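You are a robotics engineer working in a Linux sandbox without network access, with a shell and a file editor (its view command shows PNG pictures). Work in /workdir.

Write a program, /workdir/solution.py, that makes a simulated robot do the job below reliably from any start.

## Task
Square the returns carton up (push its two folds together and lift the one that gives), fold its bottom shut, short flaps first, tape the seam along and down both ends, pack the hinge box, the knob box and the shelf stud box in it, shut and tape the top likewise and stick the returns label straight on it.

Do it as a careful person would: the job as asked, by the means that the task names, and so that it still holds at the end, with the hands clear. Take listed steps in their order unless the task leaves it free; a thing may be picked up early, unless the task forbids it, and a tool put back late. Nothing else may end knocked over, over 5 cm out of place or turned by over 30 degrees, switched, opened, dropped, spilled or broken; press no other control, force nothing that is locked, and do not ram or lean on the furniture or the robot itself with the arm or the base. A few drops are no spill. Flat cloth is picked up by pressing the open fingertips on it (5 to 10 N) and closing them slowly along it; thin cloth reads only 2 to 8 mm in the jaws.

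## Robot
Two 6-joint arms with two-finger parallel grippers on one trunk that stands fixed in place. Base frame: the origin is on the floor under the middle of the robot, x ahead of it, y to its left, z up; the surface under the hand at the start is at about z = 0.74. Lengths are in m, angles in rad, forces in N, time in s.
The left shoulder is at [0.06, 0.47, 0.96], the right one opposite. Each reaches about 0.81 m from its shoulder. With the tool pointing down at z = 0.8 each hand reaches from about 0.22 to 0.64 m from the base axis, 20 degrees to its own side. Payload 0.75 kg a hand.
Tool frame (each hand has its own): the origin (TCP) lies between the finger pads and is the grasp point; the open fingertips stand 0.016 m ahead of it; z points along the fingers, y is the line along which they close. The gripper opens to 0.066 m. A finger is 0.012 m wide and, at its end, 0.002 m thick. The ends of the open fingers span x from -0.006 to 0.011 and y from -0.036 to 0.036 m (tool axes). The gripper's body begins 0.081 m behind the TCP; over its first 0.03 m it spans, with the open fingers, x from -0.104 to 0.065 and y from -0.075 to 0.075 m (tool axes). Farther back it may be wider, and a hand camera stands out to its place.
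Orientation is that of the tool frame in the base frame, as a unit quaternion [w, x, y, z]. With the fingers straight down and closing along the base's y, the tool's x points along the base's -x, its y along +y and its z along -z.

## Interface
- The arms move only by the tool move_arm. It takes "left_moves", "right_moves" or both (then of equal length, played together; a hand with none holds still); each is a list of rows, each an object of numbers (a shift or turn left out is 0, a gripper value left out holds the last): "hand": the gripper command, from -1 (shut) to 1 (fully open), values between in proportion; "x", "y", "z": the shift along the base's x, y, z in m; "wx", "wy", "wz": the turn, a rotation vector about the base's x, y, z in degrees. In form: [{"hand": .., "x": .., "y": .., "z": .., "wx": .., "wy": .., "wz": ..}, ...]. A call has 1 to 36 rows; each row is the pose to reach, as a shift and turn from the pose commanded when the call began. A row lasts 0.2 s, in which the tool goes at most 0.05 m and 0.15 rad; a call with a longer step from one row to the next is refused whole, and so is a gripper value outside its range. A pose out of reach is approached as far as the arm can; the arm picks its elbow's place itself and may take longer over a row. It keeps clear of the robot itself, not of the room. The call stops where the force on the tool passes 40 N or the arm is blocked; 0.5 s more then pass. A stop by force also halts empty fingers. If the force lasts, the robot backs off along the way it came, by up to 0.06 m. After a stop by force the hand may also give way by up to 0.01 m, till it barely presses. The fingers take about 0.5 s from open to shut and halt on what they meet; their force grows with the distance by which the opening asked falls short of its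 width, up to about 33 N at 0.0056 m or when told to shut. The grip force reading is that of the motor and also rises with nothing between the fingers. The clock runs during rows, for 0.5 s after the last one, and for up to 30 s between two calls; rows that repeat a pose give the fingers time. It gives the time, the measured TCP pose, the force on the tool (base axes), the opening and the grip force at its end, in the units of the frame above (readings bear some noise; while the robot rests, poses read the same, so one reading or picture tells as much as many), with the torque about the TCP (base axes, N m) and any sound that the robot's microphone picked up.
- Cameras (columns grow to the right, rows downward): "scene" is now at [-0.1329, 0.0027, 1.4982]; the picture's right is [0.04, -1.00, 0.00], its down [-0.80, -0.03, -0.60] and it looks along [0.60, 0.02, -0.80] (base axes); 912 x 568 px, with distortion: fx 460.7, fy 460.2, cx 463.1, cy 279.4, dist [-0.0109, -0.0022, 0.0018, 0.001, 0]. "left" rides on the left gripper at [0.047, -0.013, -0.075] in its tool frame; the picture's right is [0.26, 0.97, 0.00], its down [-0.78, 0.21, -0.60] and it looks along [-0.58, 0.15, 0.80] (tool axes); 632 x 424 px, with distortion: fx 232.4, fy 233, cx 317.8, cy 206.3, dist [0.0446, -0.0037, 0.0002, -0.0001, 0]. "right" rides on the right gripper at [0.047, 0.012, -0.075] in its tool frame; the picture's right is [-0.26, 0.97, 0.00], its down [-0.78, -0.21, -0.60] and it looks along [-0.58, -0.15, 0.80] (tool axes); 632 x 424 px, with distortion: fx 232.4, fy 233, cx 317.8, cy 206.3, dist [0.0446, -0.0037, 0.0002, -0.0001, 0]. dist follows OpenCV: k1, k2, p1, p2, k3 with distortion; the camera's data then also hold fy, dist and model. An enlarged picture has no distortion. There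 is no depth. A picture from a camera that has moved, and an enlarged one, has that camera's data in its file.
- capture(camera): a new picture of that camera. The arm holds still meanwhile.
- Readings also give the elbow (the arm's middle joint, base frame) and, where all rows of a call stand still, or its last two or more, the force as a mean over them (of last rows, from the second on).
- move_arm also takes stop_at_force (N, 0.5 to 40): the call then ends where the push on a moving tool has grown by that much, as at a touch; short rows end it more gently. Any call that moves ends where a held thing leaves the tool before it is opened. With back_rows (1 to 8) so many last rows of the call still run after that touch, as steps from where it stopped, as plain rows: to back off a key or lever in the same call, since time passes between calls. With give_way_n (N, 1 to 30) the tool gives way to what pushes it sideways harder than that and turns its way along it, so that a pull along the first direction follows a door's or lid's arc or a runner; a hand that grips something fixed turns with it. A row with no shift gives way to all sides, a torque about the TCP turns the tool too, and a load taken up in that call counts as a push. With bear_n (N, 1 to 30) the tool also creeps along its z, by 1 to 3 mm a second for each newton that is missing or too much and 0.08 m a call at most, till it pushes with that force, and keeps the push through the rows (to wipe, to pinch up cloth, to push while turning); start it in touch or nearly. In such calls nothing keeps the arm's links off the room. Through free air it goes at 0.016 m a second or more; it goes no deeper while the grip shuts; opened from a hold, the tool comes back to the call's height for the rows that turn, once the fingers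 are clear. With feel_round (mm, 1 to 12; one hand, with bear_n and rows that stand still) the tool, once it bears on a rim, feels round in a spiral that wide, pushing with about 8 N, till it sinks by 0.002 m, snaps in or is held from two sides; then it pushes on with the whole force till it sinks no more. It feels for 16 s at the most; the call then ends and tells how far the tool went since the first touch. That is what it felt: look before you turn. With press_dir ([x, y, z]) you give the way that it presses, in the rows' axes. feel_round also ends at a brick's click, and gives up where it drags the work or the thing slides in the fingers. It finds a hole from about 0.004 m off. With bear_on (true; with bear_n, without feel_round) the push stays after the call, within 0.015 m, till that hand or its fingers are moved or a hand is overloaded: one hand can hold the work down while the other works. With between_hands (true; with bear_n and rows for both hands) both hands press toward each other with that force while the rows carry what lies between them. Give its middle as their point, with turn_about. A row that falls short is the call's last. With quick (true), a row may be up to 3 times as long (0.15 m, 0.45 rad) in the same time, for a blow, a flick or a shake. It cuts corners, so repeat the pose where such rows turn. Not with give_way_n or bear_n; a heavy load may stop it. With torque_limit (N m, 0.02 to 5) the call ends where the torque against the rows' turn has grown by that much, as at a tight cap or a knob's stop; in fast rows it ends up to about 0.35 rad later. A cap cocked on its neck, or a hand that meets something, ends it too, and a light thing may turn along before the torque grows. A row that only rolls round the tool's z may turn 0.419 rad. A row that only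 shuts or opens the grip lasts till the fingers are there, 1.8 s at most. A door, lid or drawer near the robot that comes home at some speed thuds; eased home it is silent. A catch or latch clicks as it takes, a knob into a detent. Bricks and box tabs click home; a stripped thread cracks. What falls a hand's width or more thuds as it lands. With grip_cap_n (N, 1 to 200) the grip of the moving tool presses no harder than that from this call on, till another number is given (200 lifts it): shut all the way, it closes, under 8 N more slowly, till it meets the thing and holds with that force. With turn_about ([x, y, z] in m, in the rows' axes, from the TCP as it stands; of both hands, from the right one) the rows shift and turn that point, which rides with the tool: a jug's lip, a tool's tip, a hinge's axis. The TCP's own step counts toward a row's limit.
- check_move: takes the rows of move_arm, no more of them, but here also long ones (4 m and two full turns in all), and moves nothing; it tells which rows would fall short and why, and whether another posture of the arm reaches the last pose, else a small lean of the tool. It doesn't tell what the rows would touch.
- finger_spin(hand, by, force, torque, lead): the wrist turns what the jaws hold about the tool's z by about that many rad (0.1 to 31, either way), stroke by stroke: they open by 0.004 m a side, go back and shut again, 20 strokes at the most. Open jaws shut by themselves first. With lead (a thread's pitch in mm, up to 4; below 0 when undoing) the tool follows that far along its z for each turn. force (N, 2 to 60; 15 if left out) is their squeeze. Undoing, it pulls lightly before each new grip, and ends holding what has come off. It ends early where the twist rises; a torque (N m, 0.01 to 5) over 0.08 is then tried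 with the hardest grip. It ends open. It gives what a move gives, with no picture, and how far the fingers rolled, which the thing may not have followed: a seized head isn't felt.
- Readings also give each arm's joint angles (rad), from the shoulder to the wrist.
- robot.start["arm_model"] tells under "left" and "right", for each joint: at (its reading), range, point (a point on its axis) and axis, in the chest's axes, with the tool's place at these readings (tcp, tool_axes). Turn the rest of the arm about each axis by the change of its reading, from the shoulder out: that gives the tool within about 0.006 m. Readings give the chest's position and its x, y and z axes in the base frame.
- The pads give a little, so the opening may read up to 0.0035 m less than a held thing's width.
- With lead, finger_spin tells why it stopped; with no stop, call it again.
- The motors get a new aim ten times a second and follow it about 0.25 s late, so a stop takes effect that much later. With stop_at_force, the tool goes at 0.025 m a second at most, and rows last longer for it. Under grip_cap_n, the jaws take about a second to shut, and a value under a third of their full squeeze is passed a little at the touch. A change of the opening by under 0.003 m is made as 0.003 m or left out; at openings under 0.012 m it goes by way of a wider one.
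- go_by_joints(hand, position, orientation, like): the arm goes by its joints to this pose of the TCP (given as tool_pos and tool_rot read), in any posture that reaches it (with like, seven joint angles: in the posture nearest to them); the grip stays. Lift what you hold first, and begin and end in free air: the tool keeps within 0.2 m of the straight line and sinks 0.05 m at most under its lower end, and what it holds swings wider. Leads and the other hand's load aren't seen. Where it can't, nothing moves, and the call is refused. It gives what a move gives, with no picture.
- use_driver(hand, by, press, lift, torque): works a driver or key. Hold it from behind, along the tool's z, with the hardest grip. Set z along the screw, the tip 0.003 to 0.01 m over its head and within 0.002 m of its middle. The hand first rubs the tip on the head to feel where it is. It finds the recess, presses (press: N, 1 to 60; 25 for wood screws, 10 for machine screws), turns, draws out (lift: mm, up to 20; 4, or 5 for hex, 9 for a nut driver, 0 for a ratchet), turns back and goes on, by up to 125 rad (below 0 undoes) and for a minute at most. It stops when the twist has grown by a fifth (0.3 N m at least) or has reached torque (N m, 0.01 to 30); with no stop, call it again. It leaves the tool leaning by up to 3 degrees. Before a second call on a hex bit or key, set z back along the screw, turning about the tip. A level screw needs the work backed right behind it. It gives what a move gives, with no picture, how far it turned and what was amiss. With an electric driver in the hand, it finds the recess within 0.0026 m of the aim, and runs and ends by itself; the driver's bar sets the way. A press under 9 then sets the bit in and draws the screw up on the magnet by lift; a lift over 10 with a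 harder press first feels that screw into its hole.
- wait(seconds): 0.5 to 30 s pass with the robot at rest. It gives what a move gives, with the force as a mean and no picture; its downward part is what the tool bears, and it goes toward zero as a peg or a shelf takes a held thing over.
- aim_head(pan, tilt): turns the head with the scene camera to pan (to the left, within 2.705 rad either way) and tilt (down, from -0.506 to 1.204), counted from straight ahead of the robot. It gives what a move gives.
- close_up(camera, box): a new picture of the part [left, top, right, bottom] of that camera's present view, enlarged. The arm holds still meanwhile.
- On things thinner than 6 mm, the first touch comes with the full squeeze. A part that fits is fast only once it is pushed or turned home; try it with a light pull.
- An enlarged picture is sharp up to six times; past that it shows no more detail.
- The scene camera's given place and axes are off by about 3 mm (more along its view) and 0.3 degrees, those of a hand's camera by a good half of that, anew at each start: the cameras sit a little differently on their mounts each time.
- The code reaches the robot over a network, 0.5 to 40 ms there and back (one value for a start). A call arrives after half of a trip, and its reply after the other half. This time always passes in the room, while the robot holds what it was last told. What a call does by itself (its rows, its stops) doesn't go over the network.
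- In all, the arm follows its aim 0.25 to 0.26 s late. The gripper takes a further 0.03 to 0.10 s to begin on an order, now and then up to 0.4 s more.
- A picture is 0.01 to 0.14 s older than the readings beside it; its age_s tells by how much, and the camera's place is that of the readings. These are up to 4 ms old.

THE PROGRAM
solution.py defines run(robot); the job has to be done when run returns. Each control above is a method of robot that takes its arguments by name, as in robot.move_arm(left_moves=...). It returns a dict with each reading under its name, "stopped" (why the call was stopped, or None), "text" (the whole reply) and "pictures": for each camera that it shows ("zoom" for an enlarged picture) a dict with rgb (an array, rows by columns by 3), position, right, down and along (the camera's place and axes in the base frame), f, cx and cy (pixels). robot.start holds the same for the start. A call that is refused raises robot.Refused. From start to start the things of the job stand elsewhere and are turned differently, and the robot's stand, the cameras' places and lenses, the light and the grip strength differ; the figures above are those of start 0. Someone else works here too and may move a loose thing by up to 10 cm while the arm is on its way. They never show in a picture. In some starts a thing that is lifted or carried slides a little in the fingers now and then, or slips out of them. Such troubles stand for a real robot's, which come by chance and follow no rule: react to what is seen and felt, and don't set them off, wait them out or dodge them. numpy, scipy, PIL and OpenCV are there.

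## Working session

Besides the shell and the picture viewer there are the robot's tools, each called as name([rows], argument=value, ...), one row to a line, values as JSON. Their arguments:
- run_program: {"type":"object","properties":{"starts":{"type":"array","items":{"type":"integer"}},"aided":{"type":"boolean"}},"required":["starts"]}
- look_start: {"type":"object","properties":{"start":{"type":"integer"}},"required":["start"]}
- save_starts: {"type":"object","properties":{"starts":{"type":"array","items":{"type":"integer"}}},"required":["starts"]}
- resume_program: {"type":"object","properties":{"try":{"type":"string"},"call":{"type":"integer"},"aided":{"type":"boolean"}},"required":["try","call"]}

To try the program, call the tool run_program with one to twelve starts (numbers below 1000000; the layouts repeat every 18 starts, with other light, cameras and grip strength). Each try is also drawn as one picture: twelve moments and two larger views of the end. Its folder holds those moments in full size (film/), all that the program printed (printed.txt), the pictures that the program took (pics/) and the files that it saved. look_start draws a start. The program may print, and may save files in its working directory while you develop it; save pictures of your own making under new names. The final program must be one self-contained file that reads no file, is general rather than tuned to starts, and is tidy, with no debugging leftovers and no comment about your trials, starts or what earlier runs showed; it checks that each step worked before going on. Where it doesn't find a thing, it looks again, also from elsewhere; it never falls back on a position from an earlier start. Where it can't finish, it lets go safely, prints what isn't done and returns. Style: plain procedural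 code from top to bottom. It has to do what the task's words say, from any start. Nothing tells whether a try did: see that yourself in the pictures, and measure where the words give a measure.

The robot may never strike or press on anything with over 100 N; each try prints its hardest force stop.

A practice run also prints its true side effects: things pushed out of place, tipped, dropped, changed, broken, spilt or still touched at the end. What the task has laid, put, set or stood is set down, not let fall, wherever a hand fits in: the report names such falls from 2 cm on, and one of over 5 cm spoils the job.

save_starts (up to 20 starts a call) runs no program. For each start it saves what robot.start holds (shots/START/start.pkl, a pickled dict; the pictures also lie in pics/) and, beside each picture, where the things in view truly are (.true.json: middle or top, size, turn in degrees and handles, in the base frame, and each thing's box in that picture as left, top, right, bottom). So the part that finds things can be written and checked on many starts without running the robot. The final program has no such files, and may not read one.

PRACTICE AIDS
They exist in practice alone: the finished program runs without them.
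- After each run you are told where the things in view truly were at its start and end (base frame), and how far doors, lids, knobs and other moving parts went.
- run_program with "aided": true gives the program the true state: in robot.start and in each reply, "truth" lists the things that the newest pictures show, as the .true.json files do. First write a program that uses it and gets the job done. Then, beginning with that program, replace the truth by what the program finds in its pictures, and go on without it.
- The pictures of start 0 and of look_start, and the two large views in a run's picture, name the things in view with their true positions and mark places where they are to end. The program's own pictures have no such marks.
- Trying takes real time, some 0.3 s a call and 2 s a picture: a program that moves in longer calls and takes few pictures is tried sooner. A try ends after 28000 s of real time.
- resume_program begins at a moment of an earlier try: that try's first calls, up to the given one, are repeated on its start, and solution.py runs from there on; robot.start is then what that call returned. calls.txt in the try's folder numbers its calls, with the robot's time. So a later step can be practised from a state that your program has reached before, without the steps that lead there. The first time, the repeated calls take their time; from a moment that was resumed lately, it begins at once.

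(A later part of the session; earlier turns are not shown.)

```bash
cd /workdir && cat src/a_base.py
```

```text
"""Squares up, packs, tapes and labels a returns carton with two arms.

Lengths are in metres and angles in degrees, joint angles in radians. A pose is
(TCP position, tool axes as columns, gripper command or None). For the carton,
u runs along its seam and n points to the left of u. A step that cannot go on
raises RuntimeError; run() then lets go and prints what is left undone.
"""
import cv2
import numpy as np
from scipy.optimize import least_squares, minimize
from scipy.spatial.transform import Rotation

X, Y, Z = np.eye(3)
FLAT = np.array([1.0, 1.0, 0.0])
HANDS = ('left', 'right')
SIDE = {'left': 1, 'right': -1}
TABLE = 0.74

# The arm: upper arm, forearm, wrist to TCP, and the bend in the upper arm.
UPPER, FORE, TOOL, BEND = 0.3059, 0.3, 0.2, 0.1974
REACH = 0.601
TIP = np.array([0.0, 0.0, 0.016])
TIP_EDGE = np.array([0.011, 0.0, 0.016])
FINGERTIP = np.array([0.001, 0.0338, 0.015])
FINGER_END = np.array([(s * x, y, z) for s in (1, -1) for x, y, z in (
    (0.003, 0.033, 0.016), (0.003, 0.0348, 0.016), (0.0145, 0.033, -0.02), (0.0145, 0.0465, -0.02))])
GRIPPER = np.array(
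    [(x, s * y, z) for s in (1, -1) for x, y, z in (
        (0.03, 0.075, -0.081), (-0.03, 0.075, -0.081), (0.03, 0.075, -0.105), (-0.03, 0.075, -0.105),
        (0, 0.075, -0.081), (0.065, 0.025, -0.075), (-0.104, 0.022, -0.081), (-0.12, 0.022, -0.14), (-0.065, 0.022, -0.1),
        (0.04, 0.04, -0.16), (0.04, 0.04, -0.23), (-0.04, 0.04, -0.23))])
FINGERS = np.array(
    [(x, s * y, z) for s in (1, -1) for x, y, z in (
        (0.002, 0.003, 0.016), (0.002, 0.013, -0.02), (0.025, 0.018, -0.055), (-0.025, 0.018, -0.055))])

# The robot, its last readings, the commanded poses and all that has been seen.
S = {}


# ---------------------------------------------------------------- geometry

def vec(*values):
    return np.array(values, float)


def unit(v):
    return np.asarray(v, float) / np.linalg.norm(v)


def sin(degrees):
    return np.sin(np.radians(degrees))


def cos(degrees):
    return np.cos(np.radians(degrees))


def heading(degrees):
    return vec(cos(degrees), sin(degrees), 0)


def bearing(v):
    return np.degrees(np.arctan2(v[1], v[0]))


def wrap(degrees, period=360):
    return (degrees + period / 2) % period - period / 2


def turn(axis, degrees):
    return Rotation.from_rotvec(unit(axis) * np.radians(degrees)).as_matrix()


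def turn_between(a, b):
    """Rotation vector (radians) that takes axes a to axes b."""
    return Rotation.from_matrix(b @ a.T).as_rotvec()


def part_turn(a, b, share):
    return Rotation.from_rotvec(turn_between(a, b) * share).as_matrix() @ a


def at_height(p, z):
    return vec(p[0], p[1], z)


def axes(z, x):
    """Tool axes with the fingers along z and the tool's x as near to x as can be."""
    z = unit(z)
    x = unit(x - z * (x @ z))
    return np.column_stack([x, np.cross(z, x), z])


def leaning(way, lean):
    """Fingers down, tipped by lean toward the level direction way, closing across it."""
    return axes(way * sin(lean) - Z * cos(lean), -way * cos(lean) - Z * sin(lean))


def tip_at(point, R, grip=None, spot=TIP):
    """The pose that puts a spot of the tool on a point."""
    return point - R @ spot, R, grip


def shifted(pose, by):
    return pose[0] + by, pose[1], pose[2]


def gripping(pose, grip):
    return pose[0], pose[1], grip


def jaws(width):
    """Gripper command for an opening."""
    return float(np.clip(width / 0.033 - 1, -1, 1))


# ------------------------------------------------- kinematics and clearance

def shoulder(hand):
    return vec(0.06, 0.47 * SIDE[hand], 0.96)


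def joints(hand, P, R):
    """Azimuth, the slopes of upper arm and forearm and the three wrist angles; and the wrist's distance."""
    wrist = P - TOOL * R[..., 2] - shoulder(hand)
    reach = np.linalg.norm(wrist, axis=-1)
    d = np.clip(reach, 0.05, UPPER + FORE - 1e-4)
    azimuth = np.arctan2(wrist[..., 1], wrist[..., 0])
    slope = np.arctan2(np.hypot(wrist[..., 0], wrist[..., 1]), wrist[..., 2])
    upper = slope - np.arccos((UPPER ** 2 + d * d - FORE ** 2) / (2 * UPPER * d))
    fore = slope + np.arccos((FORE ** 2 + d * d - UPPER ** 2) / (2 * FORE * d))
    base = Rotation.from_euler('ZY', np.stack([azimuth, fore], -1).reshape(-1, 2)).as_matrix()
    M = np.swapaxes(base.reshape(azimuth.shape + (3, 3)), -1, -2) @ R
    return np.stack([azimuth, upper, fore, np.arctan2(M[..., 1, 2], M[..., 0, 2]),
                     np.arccos(np.clip(M[..., 2, 2], -1, 1)), np.arctan2(M[..., 2, 1], -M[..., 2, 0])], -1), reach


def tool_poses(hand, q):
    R = (Rotation.from_euler('ZY', q[:, [0, 2]]) * Rotation.from_euler('ZYZ', q[:, 3:])).as_matrix()
    out = UPPER * np.sin(q[:, 1]) + FORE * np.sin(q[:, 2])
    up = UPPER * np.cos(q[:, 1]) + FORE * np.cos(q[:, 2])
    return shoulder(hand) + np.stack([out * np.cos(q[:, 0]), out * np.sin(q[:, 0]), up], -1) + TOOL * R[..., 2], R


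def block(centre, yaw, length, width, top):
    """An obstacle that stands on the table."""
    return vec(centre[0], centre[1], yaw, length / 2, width / 2, top)


def distance(points, blocks):
    """Distance of each point from the nearest block, below zero inside."""
    nearest = np.full(points.shape[:-1], 1.0)
    for x, y, yaw, a, b, top in blocks:
        dx, dy = points[..., 0] - x, points[..., 1] - y
        gaps = np.stack([np.abs(dx * cos(yaw) + dy * sin(yaw)) - a,
                         np.abs(dy * cos(yaw) - dx * sin(yaw)) - b, points[..., 2] - top])
        nearest = np.minimum(nearest, np.sqrt((np.maximum(gaps, 0) ** 2).sum(0)) + np.minimum(gaps.max(0), 0))
    return nearest


def clearance(points, blocks, shifts):
    """Least distance of the points from the blocks, up to 0.04, for each level shift of them all."""
    least = np.full(len(shifts), 0.04)
    for one in blocks:
        low = points[points[:, 2] < one[5] + 0.04]
        if len(low) and len(shifts):
            least = np.minimum(least, distance(low + shifts[:, None], [one]).min(1))
    return least


def obstacles(*but):
    return [b for name, blocks in S['blocks'].items() if name not in but for b in blocks]


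def hand_points(poses, load=()):
    """Points on the gripper, and on what it holds, for each pose."""
    clouds = []
    for p, R, grip in poses:
        fingers = FINGERS + np.sign(FINGERS) * Y * 0.0165 * (1 + (1 if grip is None else grip))
        clouds.append(p + np.vstack([GRIPPER, fingers, np.reshape(load, (-1, 3))]) @ R.T)
    return np.array(clouds)


def ease(hand, poses, blocks=(), shifts=np.zeros((1, 3)), load=()):
    """Least margin of the poses to the arm's limits and to the blocks, for each shift of them all."""
    P = np.array([pose[0] for pose in poses]) + shifts[:, None]
    q, reach = joints(hand, P, np.array([pose[1] for pose in poses]))
    margin = np.min([REACH - reach, reach - 0.206, 0.15 * (3.0 - np.abs(q[..., 3])),
                     0.15 * (3.0 - np.abs(q[..., 5])), 0.15 * (2.17 - q[..., 4]), 0.15 * (q[..., 4] - 0.15),
                     0.15 * (1.21 + BEND - q[..., 1])], axis=(0, 2))
    hopeful = margin > -0.02
    points = hand_points(poses, load).reshape(-1, 3)
    margin[hopeful] = np.minimum(margin[hopeful], clearance(points, blocks, shifts[hopeful]))
    return margin


def easiest(hand, ways, blocks, enough=0.02):
    """The margin of the way, a list of poses, that suits the arm best, and its number; earlier ones go first."""
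    margins = [min(ease(hand, way, blocks)[0], enough) for way in ways]
    return max(margins), int(np.argmax(margins))


# ------------------------------------------------------------------ motion

def require(condition, trouble):
    if not condition:
        raise RuntimeError(trouble)


def call(control, **arguments):
    robot = S['robot']
    try:
        reply = getattr(robot, control)(**arguments)
    except robot.Refused as refusal:
        raise RuntimeError('the robot refused %s: %s' % (control, refusal))
    if 'left_tool_pos' in reply:
        S['reading'] = reply
    return reply


def as_read(hand):
    w, x, y, z = S['reading'][hand + '_tool_rot']
    return vec(*S['reading'][hand + '_tool_pos']), Rotation.from_quat([x, y, z, w]).as_matrix(), None


def offset(hand, pose, sign=1):
    """Where the hand truly is when its motors read this pose; with sign -1, what they read when it is there."""
    q = joints(hand, *pose[:2])[0]
    P, R = tool_poses(hand, np.array([q, q + sign * S['joint offsets'][hand]]))
    return pose[0] + P[1] - P[0], R[1], pose[2]


def measured(hand):
    return offset(hand, as_read(hand))


def opening(hand):
    return S['reading'][hand + '_opening']


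def force(hand):
    return vec(*S['reading'][hand + '_contact_force'])


def untrimmed(hand):
    (p, R), (dp, dR) = S['command'][hand], S['trim'][hand]
    return p - dp, dR.T @ R, None


def aim(hand, by=(0, 0, 0), grip=None):
    """The pose that the hand was last sent to, shifted by some."""
    p, R, _ = offset(hand, untrimmed(hand))
    return p + by, R, grip


def lag(hand):
    """How far the working point, the TCP or the tape gun's roller, is held back from its command."""
    spot = roller_in_hand() if S['busy'][hand] == 'tape gun' else np.zeros(3)
    (p, R), (at, has, _) = S['command'][hand], as_read(hand)
    return p - at + (R - has) @ spot


def within_reach(hand, p, R):
    wrist = p - TOOL * R[:, 2] - shoulder(hand)
    return p - wrist * max(1 - (REACH - 0.004) / np.linalg.norm(wrist), 0)


def take_stock(hands, fell_short):
    """After a stop the command is the measured pose; after a row that fell short it has to be set so."""
    for hand in hands:
        S['command'][hand], S['trim'][hand] = as_read(hand)[:2], (np.zeros(3), np.eye(3))
        if fell_short:
            try:
                call('go_by_joints', hand=hand, position=list(S['reading'][hand + '_tool_pos']),
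                     orientation=list(S['reading'][hand + '_tool_rot']), like=list(S['reading'][hand + '_joint angles']))
            except RuntimeError as refusal:
                print(refusal)


def drive(ways, speed=0.2, spin=40, **options):
    """Takes the hands through poses, as their motors read them, straight and in step. False if they stopped short."""
    rows = {hand: [] for hand in ways}
    last = {hand: S['command'][hand] for hand in ways}
    for i in range(max(map(len, ways.values()))):
        goals = {}
        for hand, way in ways.items():
            p, R, grip = way[min(i, len(way) - 1)]
            R = S['trim'][hand][1] @ R
            goals[hand] = within_reach(hand, p + S['trim'][hand][0], R), R, grip
        steps = max(1, int(np.ceil(5 * max(
            max(np.linalg.norm(p - last[hand][0]) / speed,
                np.degrees(np.linalg.norm(turn_between(last[hand][1], R))) / spin)
            for hand, (p, R, _) in goals.items()) - 1e-6)))
        for hand, (p, R, grip) in goals.items():
            p0, R0 = last[hand]
            rows[hand] += [(p0 + (p - p0) * k / steps, part_turn(R0, R, k / steps), grip) for k in range(1, steps + 1)]
            last[hand] = p, R
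    for first in range(0, max(map(len, rows.values())), 36):
        arguments = {}
        for hand in ways:
            p0, R0 = S['command'][hand]
            arguments[hand + '_moves'] = [
                dict(zip(('x', 'y', 'z', 'wx', 'wy', 'wz'), np.r_[p - p0, np.degrees(turn_between(R0, R))].tolist()),
                     **({} if grip is None else {'hand': float(grip)}))
                for p, R, grip in rows[hand][first:first + 36]]
        reply = call('move_arm', **arguments, **options)
        S['stopped'] = reply['stopped']
        if reply['stopped'] or 'short by' in reply['text']:
            take_stock(HANDS if reply['stopped'] else ways, not reply['stopped'])
            return False
        for hand in ways:
            S['command'][hand] = rows[hand][first:first + 36][-1][:2]
    return True


def move(left=None, right=None, **options):
    """Takes each hand to a pose or through a list of them."""
    return drive({hand: [offset(hand, pose, -1) for pose in (way if isinstance(way, list) else [way])]
                  for hand, way in zip(HANDS, (left, right)) if way}, **options)


def move_both(pairs, **options):
    return move([pair[0] for pair in pairs], [pair[1] for pair in pairs], **options)


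def nudge(hands, by, **options):
    return move(**{hand: aim(hand, by) for hand in hands}, **options)


def grip(hands, command, squeeze=200):
    return move(**{hand: [aim(hand, grip=command)] * 5 for hand in hands}, grip_cap_n=squeeze)


def retrim(hand, dp, dR=np.eye(3)):
    """Adds to the offset that the hand's later poses get, and gives the pose to send it to anew."""
    goal = aim(hand)
    S['trim'][hand] = S['trim'][hand][0] + dp, dR @ S['trim'][hand][1]
    return goal


def settle(hands):
    """Trims the command until the soft arm reads where it was sent."""
    for _ in range(2):
        goals = {}
        for hand in hands:
            (p, R, _), (at, has, _) = aim(hand), measured(hand)
            if np.linalg.norm(p - at) > 0.003 or np.linalg.norm(turn_between(has, R)) > 0.03:
                goals[hand] = retrim(hand, np.clip(p - at, -0.035, 0.035), R @ has.T)
        if not goals:
            return
        move(**goals)


def ease_off():
    """Drops what made up for a load; what stays makes up for the arms' own weight."""
    for hand in HANDS:
        S['trim'][hand] = Z * 0.008, S['trim'][hand][1]


def relief(hand, most):
    """The lift that eases a hand which bears down with more than this force."""
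    return Z * 0.0003 * max(force(hand)[2] - most, 0)


def bear_through(pairs, most):
    """Takes both hands through their poses under a load, making up for their give. False if that passes most."""
    for pair in pairs:
        if not move_both([pair], speed=0.06) or max(np.linalg.norm(lag(hand)) for hand in HANDS) > most:
            return False
        for hand in HANDS:
            retrim(hand, 0.7 * (aim(hand)[0] - measured(hand)[0]))
    return True


def lower(hand, pose, slack=0.009):
    """Feels its way down to a pose, making up for the arm's drift. False if something holds the hand up."""
    for _ in range(16):
        miss = pose[0] - measured(hand)[0]
        if miss[2] > -0.002 or lag(hand)[2] < -0.015 or force(hand)[2] > 18:
            break
        move(**{hand: (aim(hand)[0] + miss * FLAT * 0.7 + Z * max(miss[2], -0.009), pose[1], None)}, speed=0.05)
    retrim(hand, aim(hand)[0] - measured(hand)[0])
    return miss[2] > -slack


def posture(hand, pose, bent_back=False):
    """Joint angles for a pose, with the wrist bent the usual way or back."""
    q = joints(hand, *pose[:2])[0]
    return np.r_[q[:3], q[3] - np.pi * np.sign(q[3]), -q[4], q[5] - np.pi * np.sign(q[5])] if bent_back else q


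def swing(hand, a, b):
    """Poses, a row apart, from one posture to another with all joints turning evenly."""
    P, R = tool_poses(hand, np.linspace(a, b, 101))
    turns = Rotation.from_matrix(R[1:] @ np.swapaxes(R[:-1], 1, 2)).magnitude()
    rows = np.cumsum(np.r_[0, np.maximum(np.linalg.norm(np.diff(P, axis=0), axis=1) / 0.045, turns / 0.14)])
    shares = np.interp(np.linspace(0, rows[-1], int(rows[-1]) + 2)[1:], rows, np.linspace(0, 1, 101))
    return [(p, R, None) for p, R in zip(*tool_poses(hand, a + np.outer(shares, b - a)))]


def raised(hand, pose, by):
    """The pose lifted, and drawn in toward the shoulder as far as the reach demands."""
    wrist = pose[0] + Z * by - TOOL * pose[1][:, 2] - shoulder(hand)
    excess = np.hypot(*wrist[:2]) - np.sqrt(max((REACH - 0.005 - 0.15 * by) ** 2 - wrist[2] ** 2, 0.04))
    return shifted(pose, Z * by - unit(wrist * FLAT) * max(excess, 0)) if by else pose


def route(hand, goal):
    """A way to the goal over all obstacles: back and up as far as needed, across and down."""
    start, load, bent_back = untrimmed(hand), S['load'][hand], S['reading'][hand + '_joint angles'][5] < 0
    blocks = obstacles() + [block(X, 0, 4, 4, TABLE)]
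    room = lambda clouds: distance(clouds, blocks).min(1)
    thirds = lambda rows: np.concatenate([rows[:-1] + np.diff(rows, axis=0) * k / 3 for k in (1, 2, 3)])
    lifts = ((0, 0), (0.05, 0), (0.04, 0.04), (0.1, 0), (0.1, 0.04), (0.17, 0), (0.16, 0.04), (0.25, 0))
    best = None
    for ends in sorted(((a, b) for a in lifts for b in lifts), key=np.sum):
        over = [raised(hand, shifted(pose, -back * pose[1][:, 2]), up) for pose, (up, back) in zip((start, goal), ends)]
        stations = [posture(hand, start, bent_back), posture(hand, over[0], bent_back),
                    posture(hand, over[1]), posture(hand, goal)]
        way = [start] + [pose for a, b in zip(stations, stations[1:]) if (a != b).any() for pose in swing(hand, a, b)] + [goal]
        places = thirds(np.array([pose[0] for pose in way]))
        wanted = [room(hand_points([pose], load)) - 0.004 + 0.25 * np.linalg.norm((places - pose[0]) * FLAT, axis=1)
                  for pose in (start, goal)]
        trailing = np.clip(places[:, 2] - max(start[0][2], goal[0][2]), 0, 0.028)[:, None, None] * Z
        lack = np.maximum(np.minimum(np.minimum(*wanted), 0.03) - room(thirds(hand_points(way, load)) - trailing), 0)
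        fault = np.linalg.norm(lack) - 3 * min(ease(hand, over)[0] + 0.02, 0)
        if best is None or fault < best[0] - 0.002:
            best = fault, way
        if fault < 0.002:
            break
    return [gripping(pose, goal[2]) for pose in best[1][1:]]


def travel(left=None, right=None, exact=True):
    """Brings the hands to poses in free air; where an arm falls short of a row, it goes on from there."""
    goals = {hand: goal for hand, goal in zip(HANDS, (left, right)) if goal}
    for _ in range(3):
        for hand in goals:
            S['trim'][hand] = Z * (GUN_SAG if S['busy'][hand] == 'tape gun' else 0), np.eye(3)
        if drive({hand: route(hand, offset(hand, goal, -1)) for hand, goal in goals.items()}, 0.24, 42):
            return settle(goals if exact else [])
        require(not any(word in str(S['stopped']) for word in ('force', 'something')), 'an arm has met something on its way')
    require(all(np.linalg.norm(measured(hand)[0] - goal[0]) < 0.025 for hand, goal in goals.items()), 'an arm falls short')


def rest_pose(hand):
    out = heading(35 * SIDE[hand])
    return at_height(shoulder(hand) + out * 0.27, 1.03), leaning(out, 0), 1


def stand_clear(hands=HANDS):
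    if hands:
        travel(**{hand: rest_pose(hand) for hand in hands}, exact=False)


def press(hands, depth, most=0.1, hardest=20):
    """Lowers the hands from free air until each has stalled and is held back by depth. False if one meets nothing.

    An arm at rest may stick for the first 0.02 of its command, so that much is not taken for a touch.
    """
    held, step = {hand: -0.02 for hand in hands}, max(depth / 2, 0.004)
    while most > 0:
        steps = {hand: np.clip(depth - held[hand], 0.003, step) for hand in hands
                 if (held[hand] < depth - 0.001 or lag(hand)[2] > -depth / 2) and force(hand)[2] < hardest}
        if not steps:
            return True
        before, most = {hand: lag(hand)[2] for hand in steps}, most - max(steps.values())
        if not move(**{hand: aim(hand, -Z * steps[hand]) for hand in steps}, speed=0.05):
            break
        for hand in steps:
            grown = before[hand] - lag(hand)[2]
            held[hand] = held[hand] + grown if grown > steps[hand] * 0.45 or held[hand] > 0.006 else 0
    return False


def pinch_between(way, depth):
    """Brings the hands together, the right one along way, until what is between them holds them back by depth."""
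    held = 0
    for _ in range(8):
        before = (lag('right') - lag('left')) @ way
        move(aim('left', -way * 0.003), aim('right', way * 0.003), speed=0.05)
        grown = (lag('right') - lag('left')) @ way - before
        held = held + grown if grown > 0.0036 or held > 0.005 else 0
        if held > depth:
            return


def start_up(robot):
    S.update(robot=robot, reading=robot.start, load={hand: () for hand in HANDS},
             busy={hand: None for hand in HANDS}, misses={'flap': 0, 'label': 0})
    S['gun in hand'], S['gun astray'], S['flaps'] = GUN_AS_TAKEN, False, (0, 0)
    S['eye offsets'], S['joint offsets'] = np.zeros(6), {hand: np.zeros(6) for hand in HANDS}
    S['command'] = {hand: as_read(hand)[:2] for hand in HANDS}
    S['trim'] = {hand: (np.zeros(3), np.eye(3)) for hand in HANDS}
    S['blocks'] = {'robot': [block((-0.1, 0), 0, 0.578, 1.4, 0.834)]
                   + [block(shoulder(hand), 0, 0.14, 0.14, 1.0) for hand in HANDS]}
```

```bash
cd /workdir && cat src/h_tape.py | sed -n 1,60p; python3 tools/ed.py see_gun find_gun lying_gun same_lie; ls runs | tail -5; cat b.sh
```

```text
# ---------------------------------------------------------------- the tape

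def gun_way(gun):
    """The margin of the way of rolling this gun upright that suits the right arm best, and that way."""
    beyond = wrap(gun[2]) - np.clip(wrap(gun[2]), -45, 50)
    ways = [rolling_up(gun, swerve + beyond) for swerve in (-30, -45, -15, -60, 0)]
    room, best = easiest('right', ways, obstacles('gun'))
    return room, ways[best]


def carry_gun(poses, **options):
    require(move(right=poses, **options) and opening('right') > 0.01, 'the tape gun has slipped or caught')


def grip_gun(gun, pose):
    """Grips the handle of the lying gun in a pose, once the hand's camera has shown that the gun is still there."""
    travel(right=gripping(shifted(pose, Z * 0.07), 0.6))
    found = find_gun(look('right'))
    require(not found or same_lie(found, gun, 0.02, 9), 'the tape gun has been moved')
    move(right=shifted(gripping(pose, 0.6), Z * 0.032), speed=0.1)
    settle(['right'])
    require(lower('right', pose, 0.018), 'a finger has landed on the tape gun')
    if force('right')[2] > 8:
        nudge(['right'], Z * max(-lag('right')[2] - 0.002, 0), speed=0.05)
    grip(['right'], -1)
    require(0.011 < opening('right') < 0.024 * abs(gun[3]), 'the fingers have missed the handle of the tape gun')
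    del S['blocks']['gun']


def same_lie(a, b, shift, turned):
    """Whether the gun lies on the same side in both places, and no more than this shifted and turned."""
    return a[3] == b[3] and np.hypot(a[0] - b[0], a[1] - b[1]) < shift and abs(wrap(a[2] - b[2])) < turned


def drag_gun(gun):
    """Slides the gun toward the free table with a fingertip on its hub or, if it stands on its edge, on its handle."""
    middle, R = lying_gun(*gun)
    top = middle + R @ ROLL + Z * GUN_HALF if abs(gun[3]) == 1 else middle + R @ GUN_END + Z * 0.01
    require(any(slide('right', 'gun', top, (GUN_YARD - middle) * FLAT * share, 0.019, least)
                for least in MARGINS for share in (1, 0.6, 0.3)), 'the tape gun lies out of reach')


def tow_gun(gun):
    """Lays a gun that stands on its edge down on the free table. False if the hand has no room."""
    ways = [towing(gun, side, lean) for lean in (0, 20, -20, 40) for side in (1, -1)]
    room, best = easiest('right', ways, obstacles('gun'))
    if room < -0.005:
        return False
    grip_gun(gun, ways[best][0])
    carry_gun(ways[best][1:], speed=0.07, spin=24)
    grip(['right'], 1)
    nudge(['right'], -0.08 * aim('right')[1][:, 2])
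    return True


def hang_gun(gun):
    """Lifts the gun by the end of its handle, so that it swings down, and lays it hub up. False if the hand has no room."""
    ways = [hanging(gun, (*GUN_YARD[:2], yaw, 1), side, lean) for yaw in (15, 35, -10) for lean in (0, 20, -20) for side in (1, -1)]
def see_gun():
    found = see('tape gun', find_gun, lambda found: lying_gun(*found)[0])
    middle, R = lying_gun(*found)
    top = TABLE + (0.058 if abs(found[3]) == 1 else 0.13)
    S['blocks']['gun'] = [block(middle + R @ spot, found[2], length, width, top) for spot, length, width in (
        (ROLL, 0.1, 0.1), (vec(-0.09, -0.0175, 0), 0.13, 0.024), (vec(0.11, -0.035, 0), 0.09, 0.06))]
    return found

def find_gun(picture):
    """The resting tape gun as (x, y, yaw, face), from its blue handle and its hub or, where that is not on top, its tape."""
    parts, spots = gun_parts(), {}
    carton = draw(picture, S.get('carton panels', np.zeros((0, 4, 3)))) > 0
    for colour, other in (('blue', False), ('orange', carton | draw(picture, S['drawings']))):
        found = [(mask, on_level(picture, middle_of(mask), TABLE + 0.04))
                 for mask in patches(morph(picture[colour] > other, cv2.MORPH_OPEN, 3), 8)]
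        spots[colour] = [(mask, spot) for mask, spot in found if on_table(spot + X * 0.05)][:4]
    for _, near in spots['orange'][:2]:
        group = [mask for mask, spot in spots['orange'][:4] if np.linalg.norm(spot - near) < 0.19]
        spots['orange'] += [(np.any(group, axis=0), near)] * (len(group) > 1)

    def placed(part, face):
        middle, R = lying_gun(0, 0, 0, face)
        return lambda x, y, yaw: [(middle + parts[part] @ R.T) @ turn(Z, yaw).T + (x, y, 0)]

    for faces, colour, head, hidden, least in (([1], 'blue', 'hub', False, 0.7), ([-1, 2, -2], 'orange', 'tape', ~picture['wood'], 0.72)):
        best = least, None
        for face, (mask, front), (handle, back) in ((f, a, b) for f in faces for a in spots[colour] for b in spots['blue']):
            aside = (lying_gun(0, 0, 0, face)[1] @ GUN_END)[1]
            guesses = [(*(back + heading(yaw) * 0.091 - heading(yaw + 90) * aside)[:2], yaw)
                       for yaw in bearing(front - back) + vec(0, -11, 11, -25, 25, -40, 40)]
            if 0.07 < np.linalg.norm(front - back) < 0.2 and hull(mask).sum() > 0.25 * draw(picture, placed(head, face)(*guesses[0])).sum():
                values, match = fit(picture, [(hull(mask), hidden, placed(head, face)),
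                                              (hull(handle), picture['dark'] | carton, placed('handle', face))],
                                    guesses, (0.005, 0.005, 3))
                best = max(best, (match, (*values, face)), key=lambda found: found[0])
        if best[1]:
            return best[1]

def lying_gun(x, y, yaw, face):
    """Middle and axes of the gun as it rests on the table."""
    roll, rise, height = GUN_RESTS[face]
    return vec(x, y, TABLE + height), turn(Z, yaw) @ turn(Y, -rise) @ turn(X, roll)

def same_lie(a, b, shift, turned):
    """Whether the gun lies on the same side in both places, and no more than this shifted and turned."""
    return a[3] == b[3] and np.hypot(a[0] - b[0], a[1] - b[1]) < shift and abs(wrap(a[2] - b[2])) < turned

161_start69
161_start82
161_start91
162_start60
163_start60
#!/bin/bash
# b.sh [-r rundir call] 'plan code'  : dev build (src + harness);  b.sh final : the real program
cd /workdir
if [ "$1" = "final" ]; then cat src/*.py > solution.py; python3 -m py_compile solution.py && echo built final; exit; fi
python3 - "$@" <<'P'
import sys,pickle,base64,zlib,glob
a=sys.argv[1:]; B=0; ST=[]
while a and a[0]=='-r':
    st=pickle.load(open(sorted(glob.glob('runs/%s*'%a[1]))[0]+'/states.pkl','rb'))[int(a[2])]; d=pickle.loads(st); r=d['reading']
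    d.setdefault('misses',{'flap':0,'label':0}); st=pickle.dumps(d)
    if 'drawings' not in d:
        d['drawings']=pickle.load(open('dev/drawings.pkl','rb'))[int(a[1].split('start')[1])]; st=pickle.dumps(d)
    ST.append((int(a[2]),[float(v) for v in list(r['left_tool_pos'])+list(r['right_tool_pos'])+[r['t']/1000]],base64.b64encode(zlib.compress(st)).decode())); a=a[3:]
trace='get_bearings hang_gun tow_gun shift_box drag_flat push_folds stand_up make_square lay_short_flaps sink_short_flaps arrange fold_short fold_long take_gun put_gun_back tape_seam turn_over spread_flaps pack_box take_label stick_label'
src=''.join(open(f).read() for f in sorted(glob.glob('src/*.py')))
open('solution.py','w').write(src+'\n_BASE = %d; _STATE = %r; _PLAN = %r; _TRACE = %r\n'%(B,ST,a[0] if a else '',trace)+open('dev/harness.py').read())
P
python3 -c "exec(open('solution.py').read())" && python3 tools/names.py && echo built
```

```bash
cd /workdir && ls runs/163_start60/pics | head -30; grep -n "" runs/163_start60/log.txt | head -60; cat dev/pv.py | head -30
```

```text
690_zoom.json
690_zoom.png
691_scene.json
691_scene.png
692_zoom.json
692_zoom.png
709_zoom.json
709_zoom.png
713_right.json
713_right.png
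724_zoom.json
724_zoom.png
728_right.json
728_right.png
738_zoom.json
738_zoom.png
742_right.json
742_right.png
748_zoom.json
748_zoom.png
1:   REPLAY DIFFERS [-0.057  0.042 -0.05  -0.161 -0.237  0.081  0.091]
2:   gun [ 0.684 -0.196] 103 no truth -2
3:MARK 641 tow_gun t=750 real=8 O[ 0.382 -0.007  0.866] y163.0 t[-0. -0. -1.] th91.2 bb=90 fb=90 lb=92 rb=92 
4:   MOVED #653 blue tape gun [-19. -35.   0.] -17 hand 0.37
5:   gun [ 0.664 -0.23 ] 87 no truth -2
6:   gun by hand None
7:Trying again, because a finger has landed on the tape gun
8:   gun [ 0.664 -0.23 ] 86 no truth -2
9:   gun by hand None
10:Trying again, because a finger has landed on the tape gun
11:   gun [ 0.664 -0.23 ] 86 no truth -2
12:   gun by hand None
13:    ~~~~~~~~^^^^^^^^^^^^^^^^^^^^
14:  File "solution.py", line 2609, in g
15:    r = f(*a, **k)
16:  File "solution.py", line 2082, in grip_gun
17:    require(lower('right', pose, 0.018), 'a finger has landed on the tape gun')
18:    ~~~~~~~^^^^^^^^^^^^^^^^^^^^^^^^^^^^^^^^^^^^^^^^^^^^^^^^^^^^^^^^^^^^^^^^^^^^
19:  File "solution.py", line 207, in require
20:    raise RuntimeError(trouble)
21:RuntimeError: a finger has landed on the tape gun
22:
23:   at error #695 l[0.265 0.03  0.892] lag[ 1 -1  4] F[0 0 0] o66 r[ 0.661 -0.335  0.801] lag[ -7   6 -23] F[ 1 -4 22] o53
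24:MARK 695 error t=829 real=79 O[ 0.382 -0.007  0.866] y163.0 t[-0. -0. -1.] th91.2 bb=90 fb=90 lb=92 rb=92 
import sys,pickle,glob,cv2,numpy as np
# pv.py cols width run:n run:n ...  -> m.png
cols,w=int(sys.argv[1]),int(sys.argv[2]); ims=[]; cache={}
for a in sys.argv[3:]:
    run,ns=a.split(':')
    if run not in cache: cache[run]=pickle.load(open(sorted(glob.glob('runs/%s*'%run))[0]+'/pics.pkl','rb'))
    for n in ns.split(','):
        it=min(cache[run],key=lambda p:abs(p[0]-int(n)))
        im=cv2.imdecode(it[1]['rgb'],1)[...,::-1]; im=cv2.resize(im,(w,int(w*im.shape[0]/im.shape[1])),interpolation=cv2.INTER_AREA).copy()
        cv2.putText(im,'%s #%d'%(run,it[0]),(4,14),0,0.45,(0,0,255),1); ims.append(im)
h=max(i.shape[0] for i in ims); ims=[np.pad(i,((0,h-i.shape[0]),(0,0),(0,0))) for i in ims]
while len(ims)%cols: ims.append(ims[0]*0)
cv2.imwrite('m.png',np.vstack([np.hstack(ims[i:i+cols]) for i in range(0,len(ims),cols)]))
```

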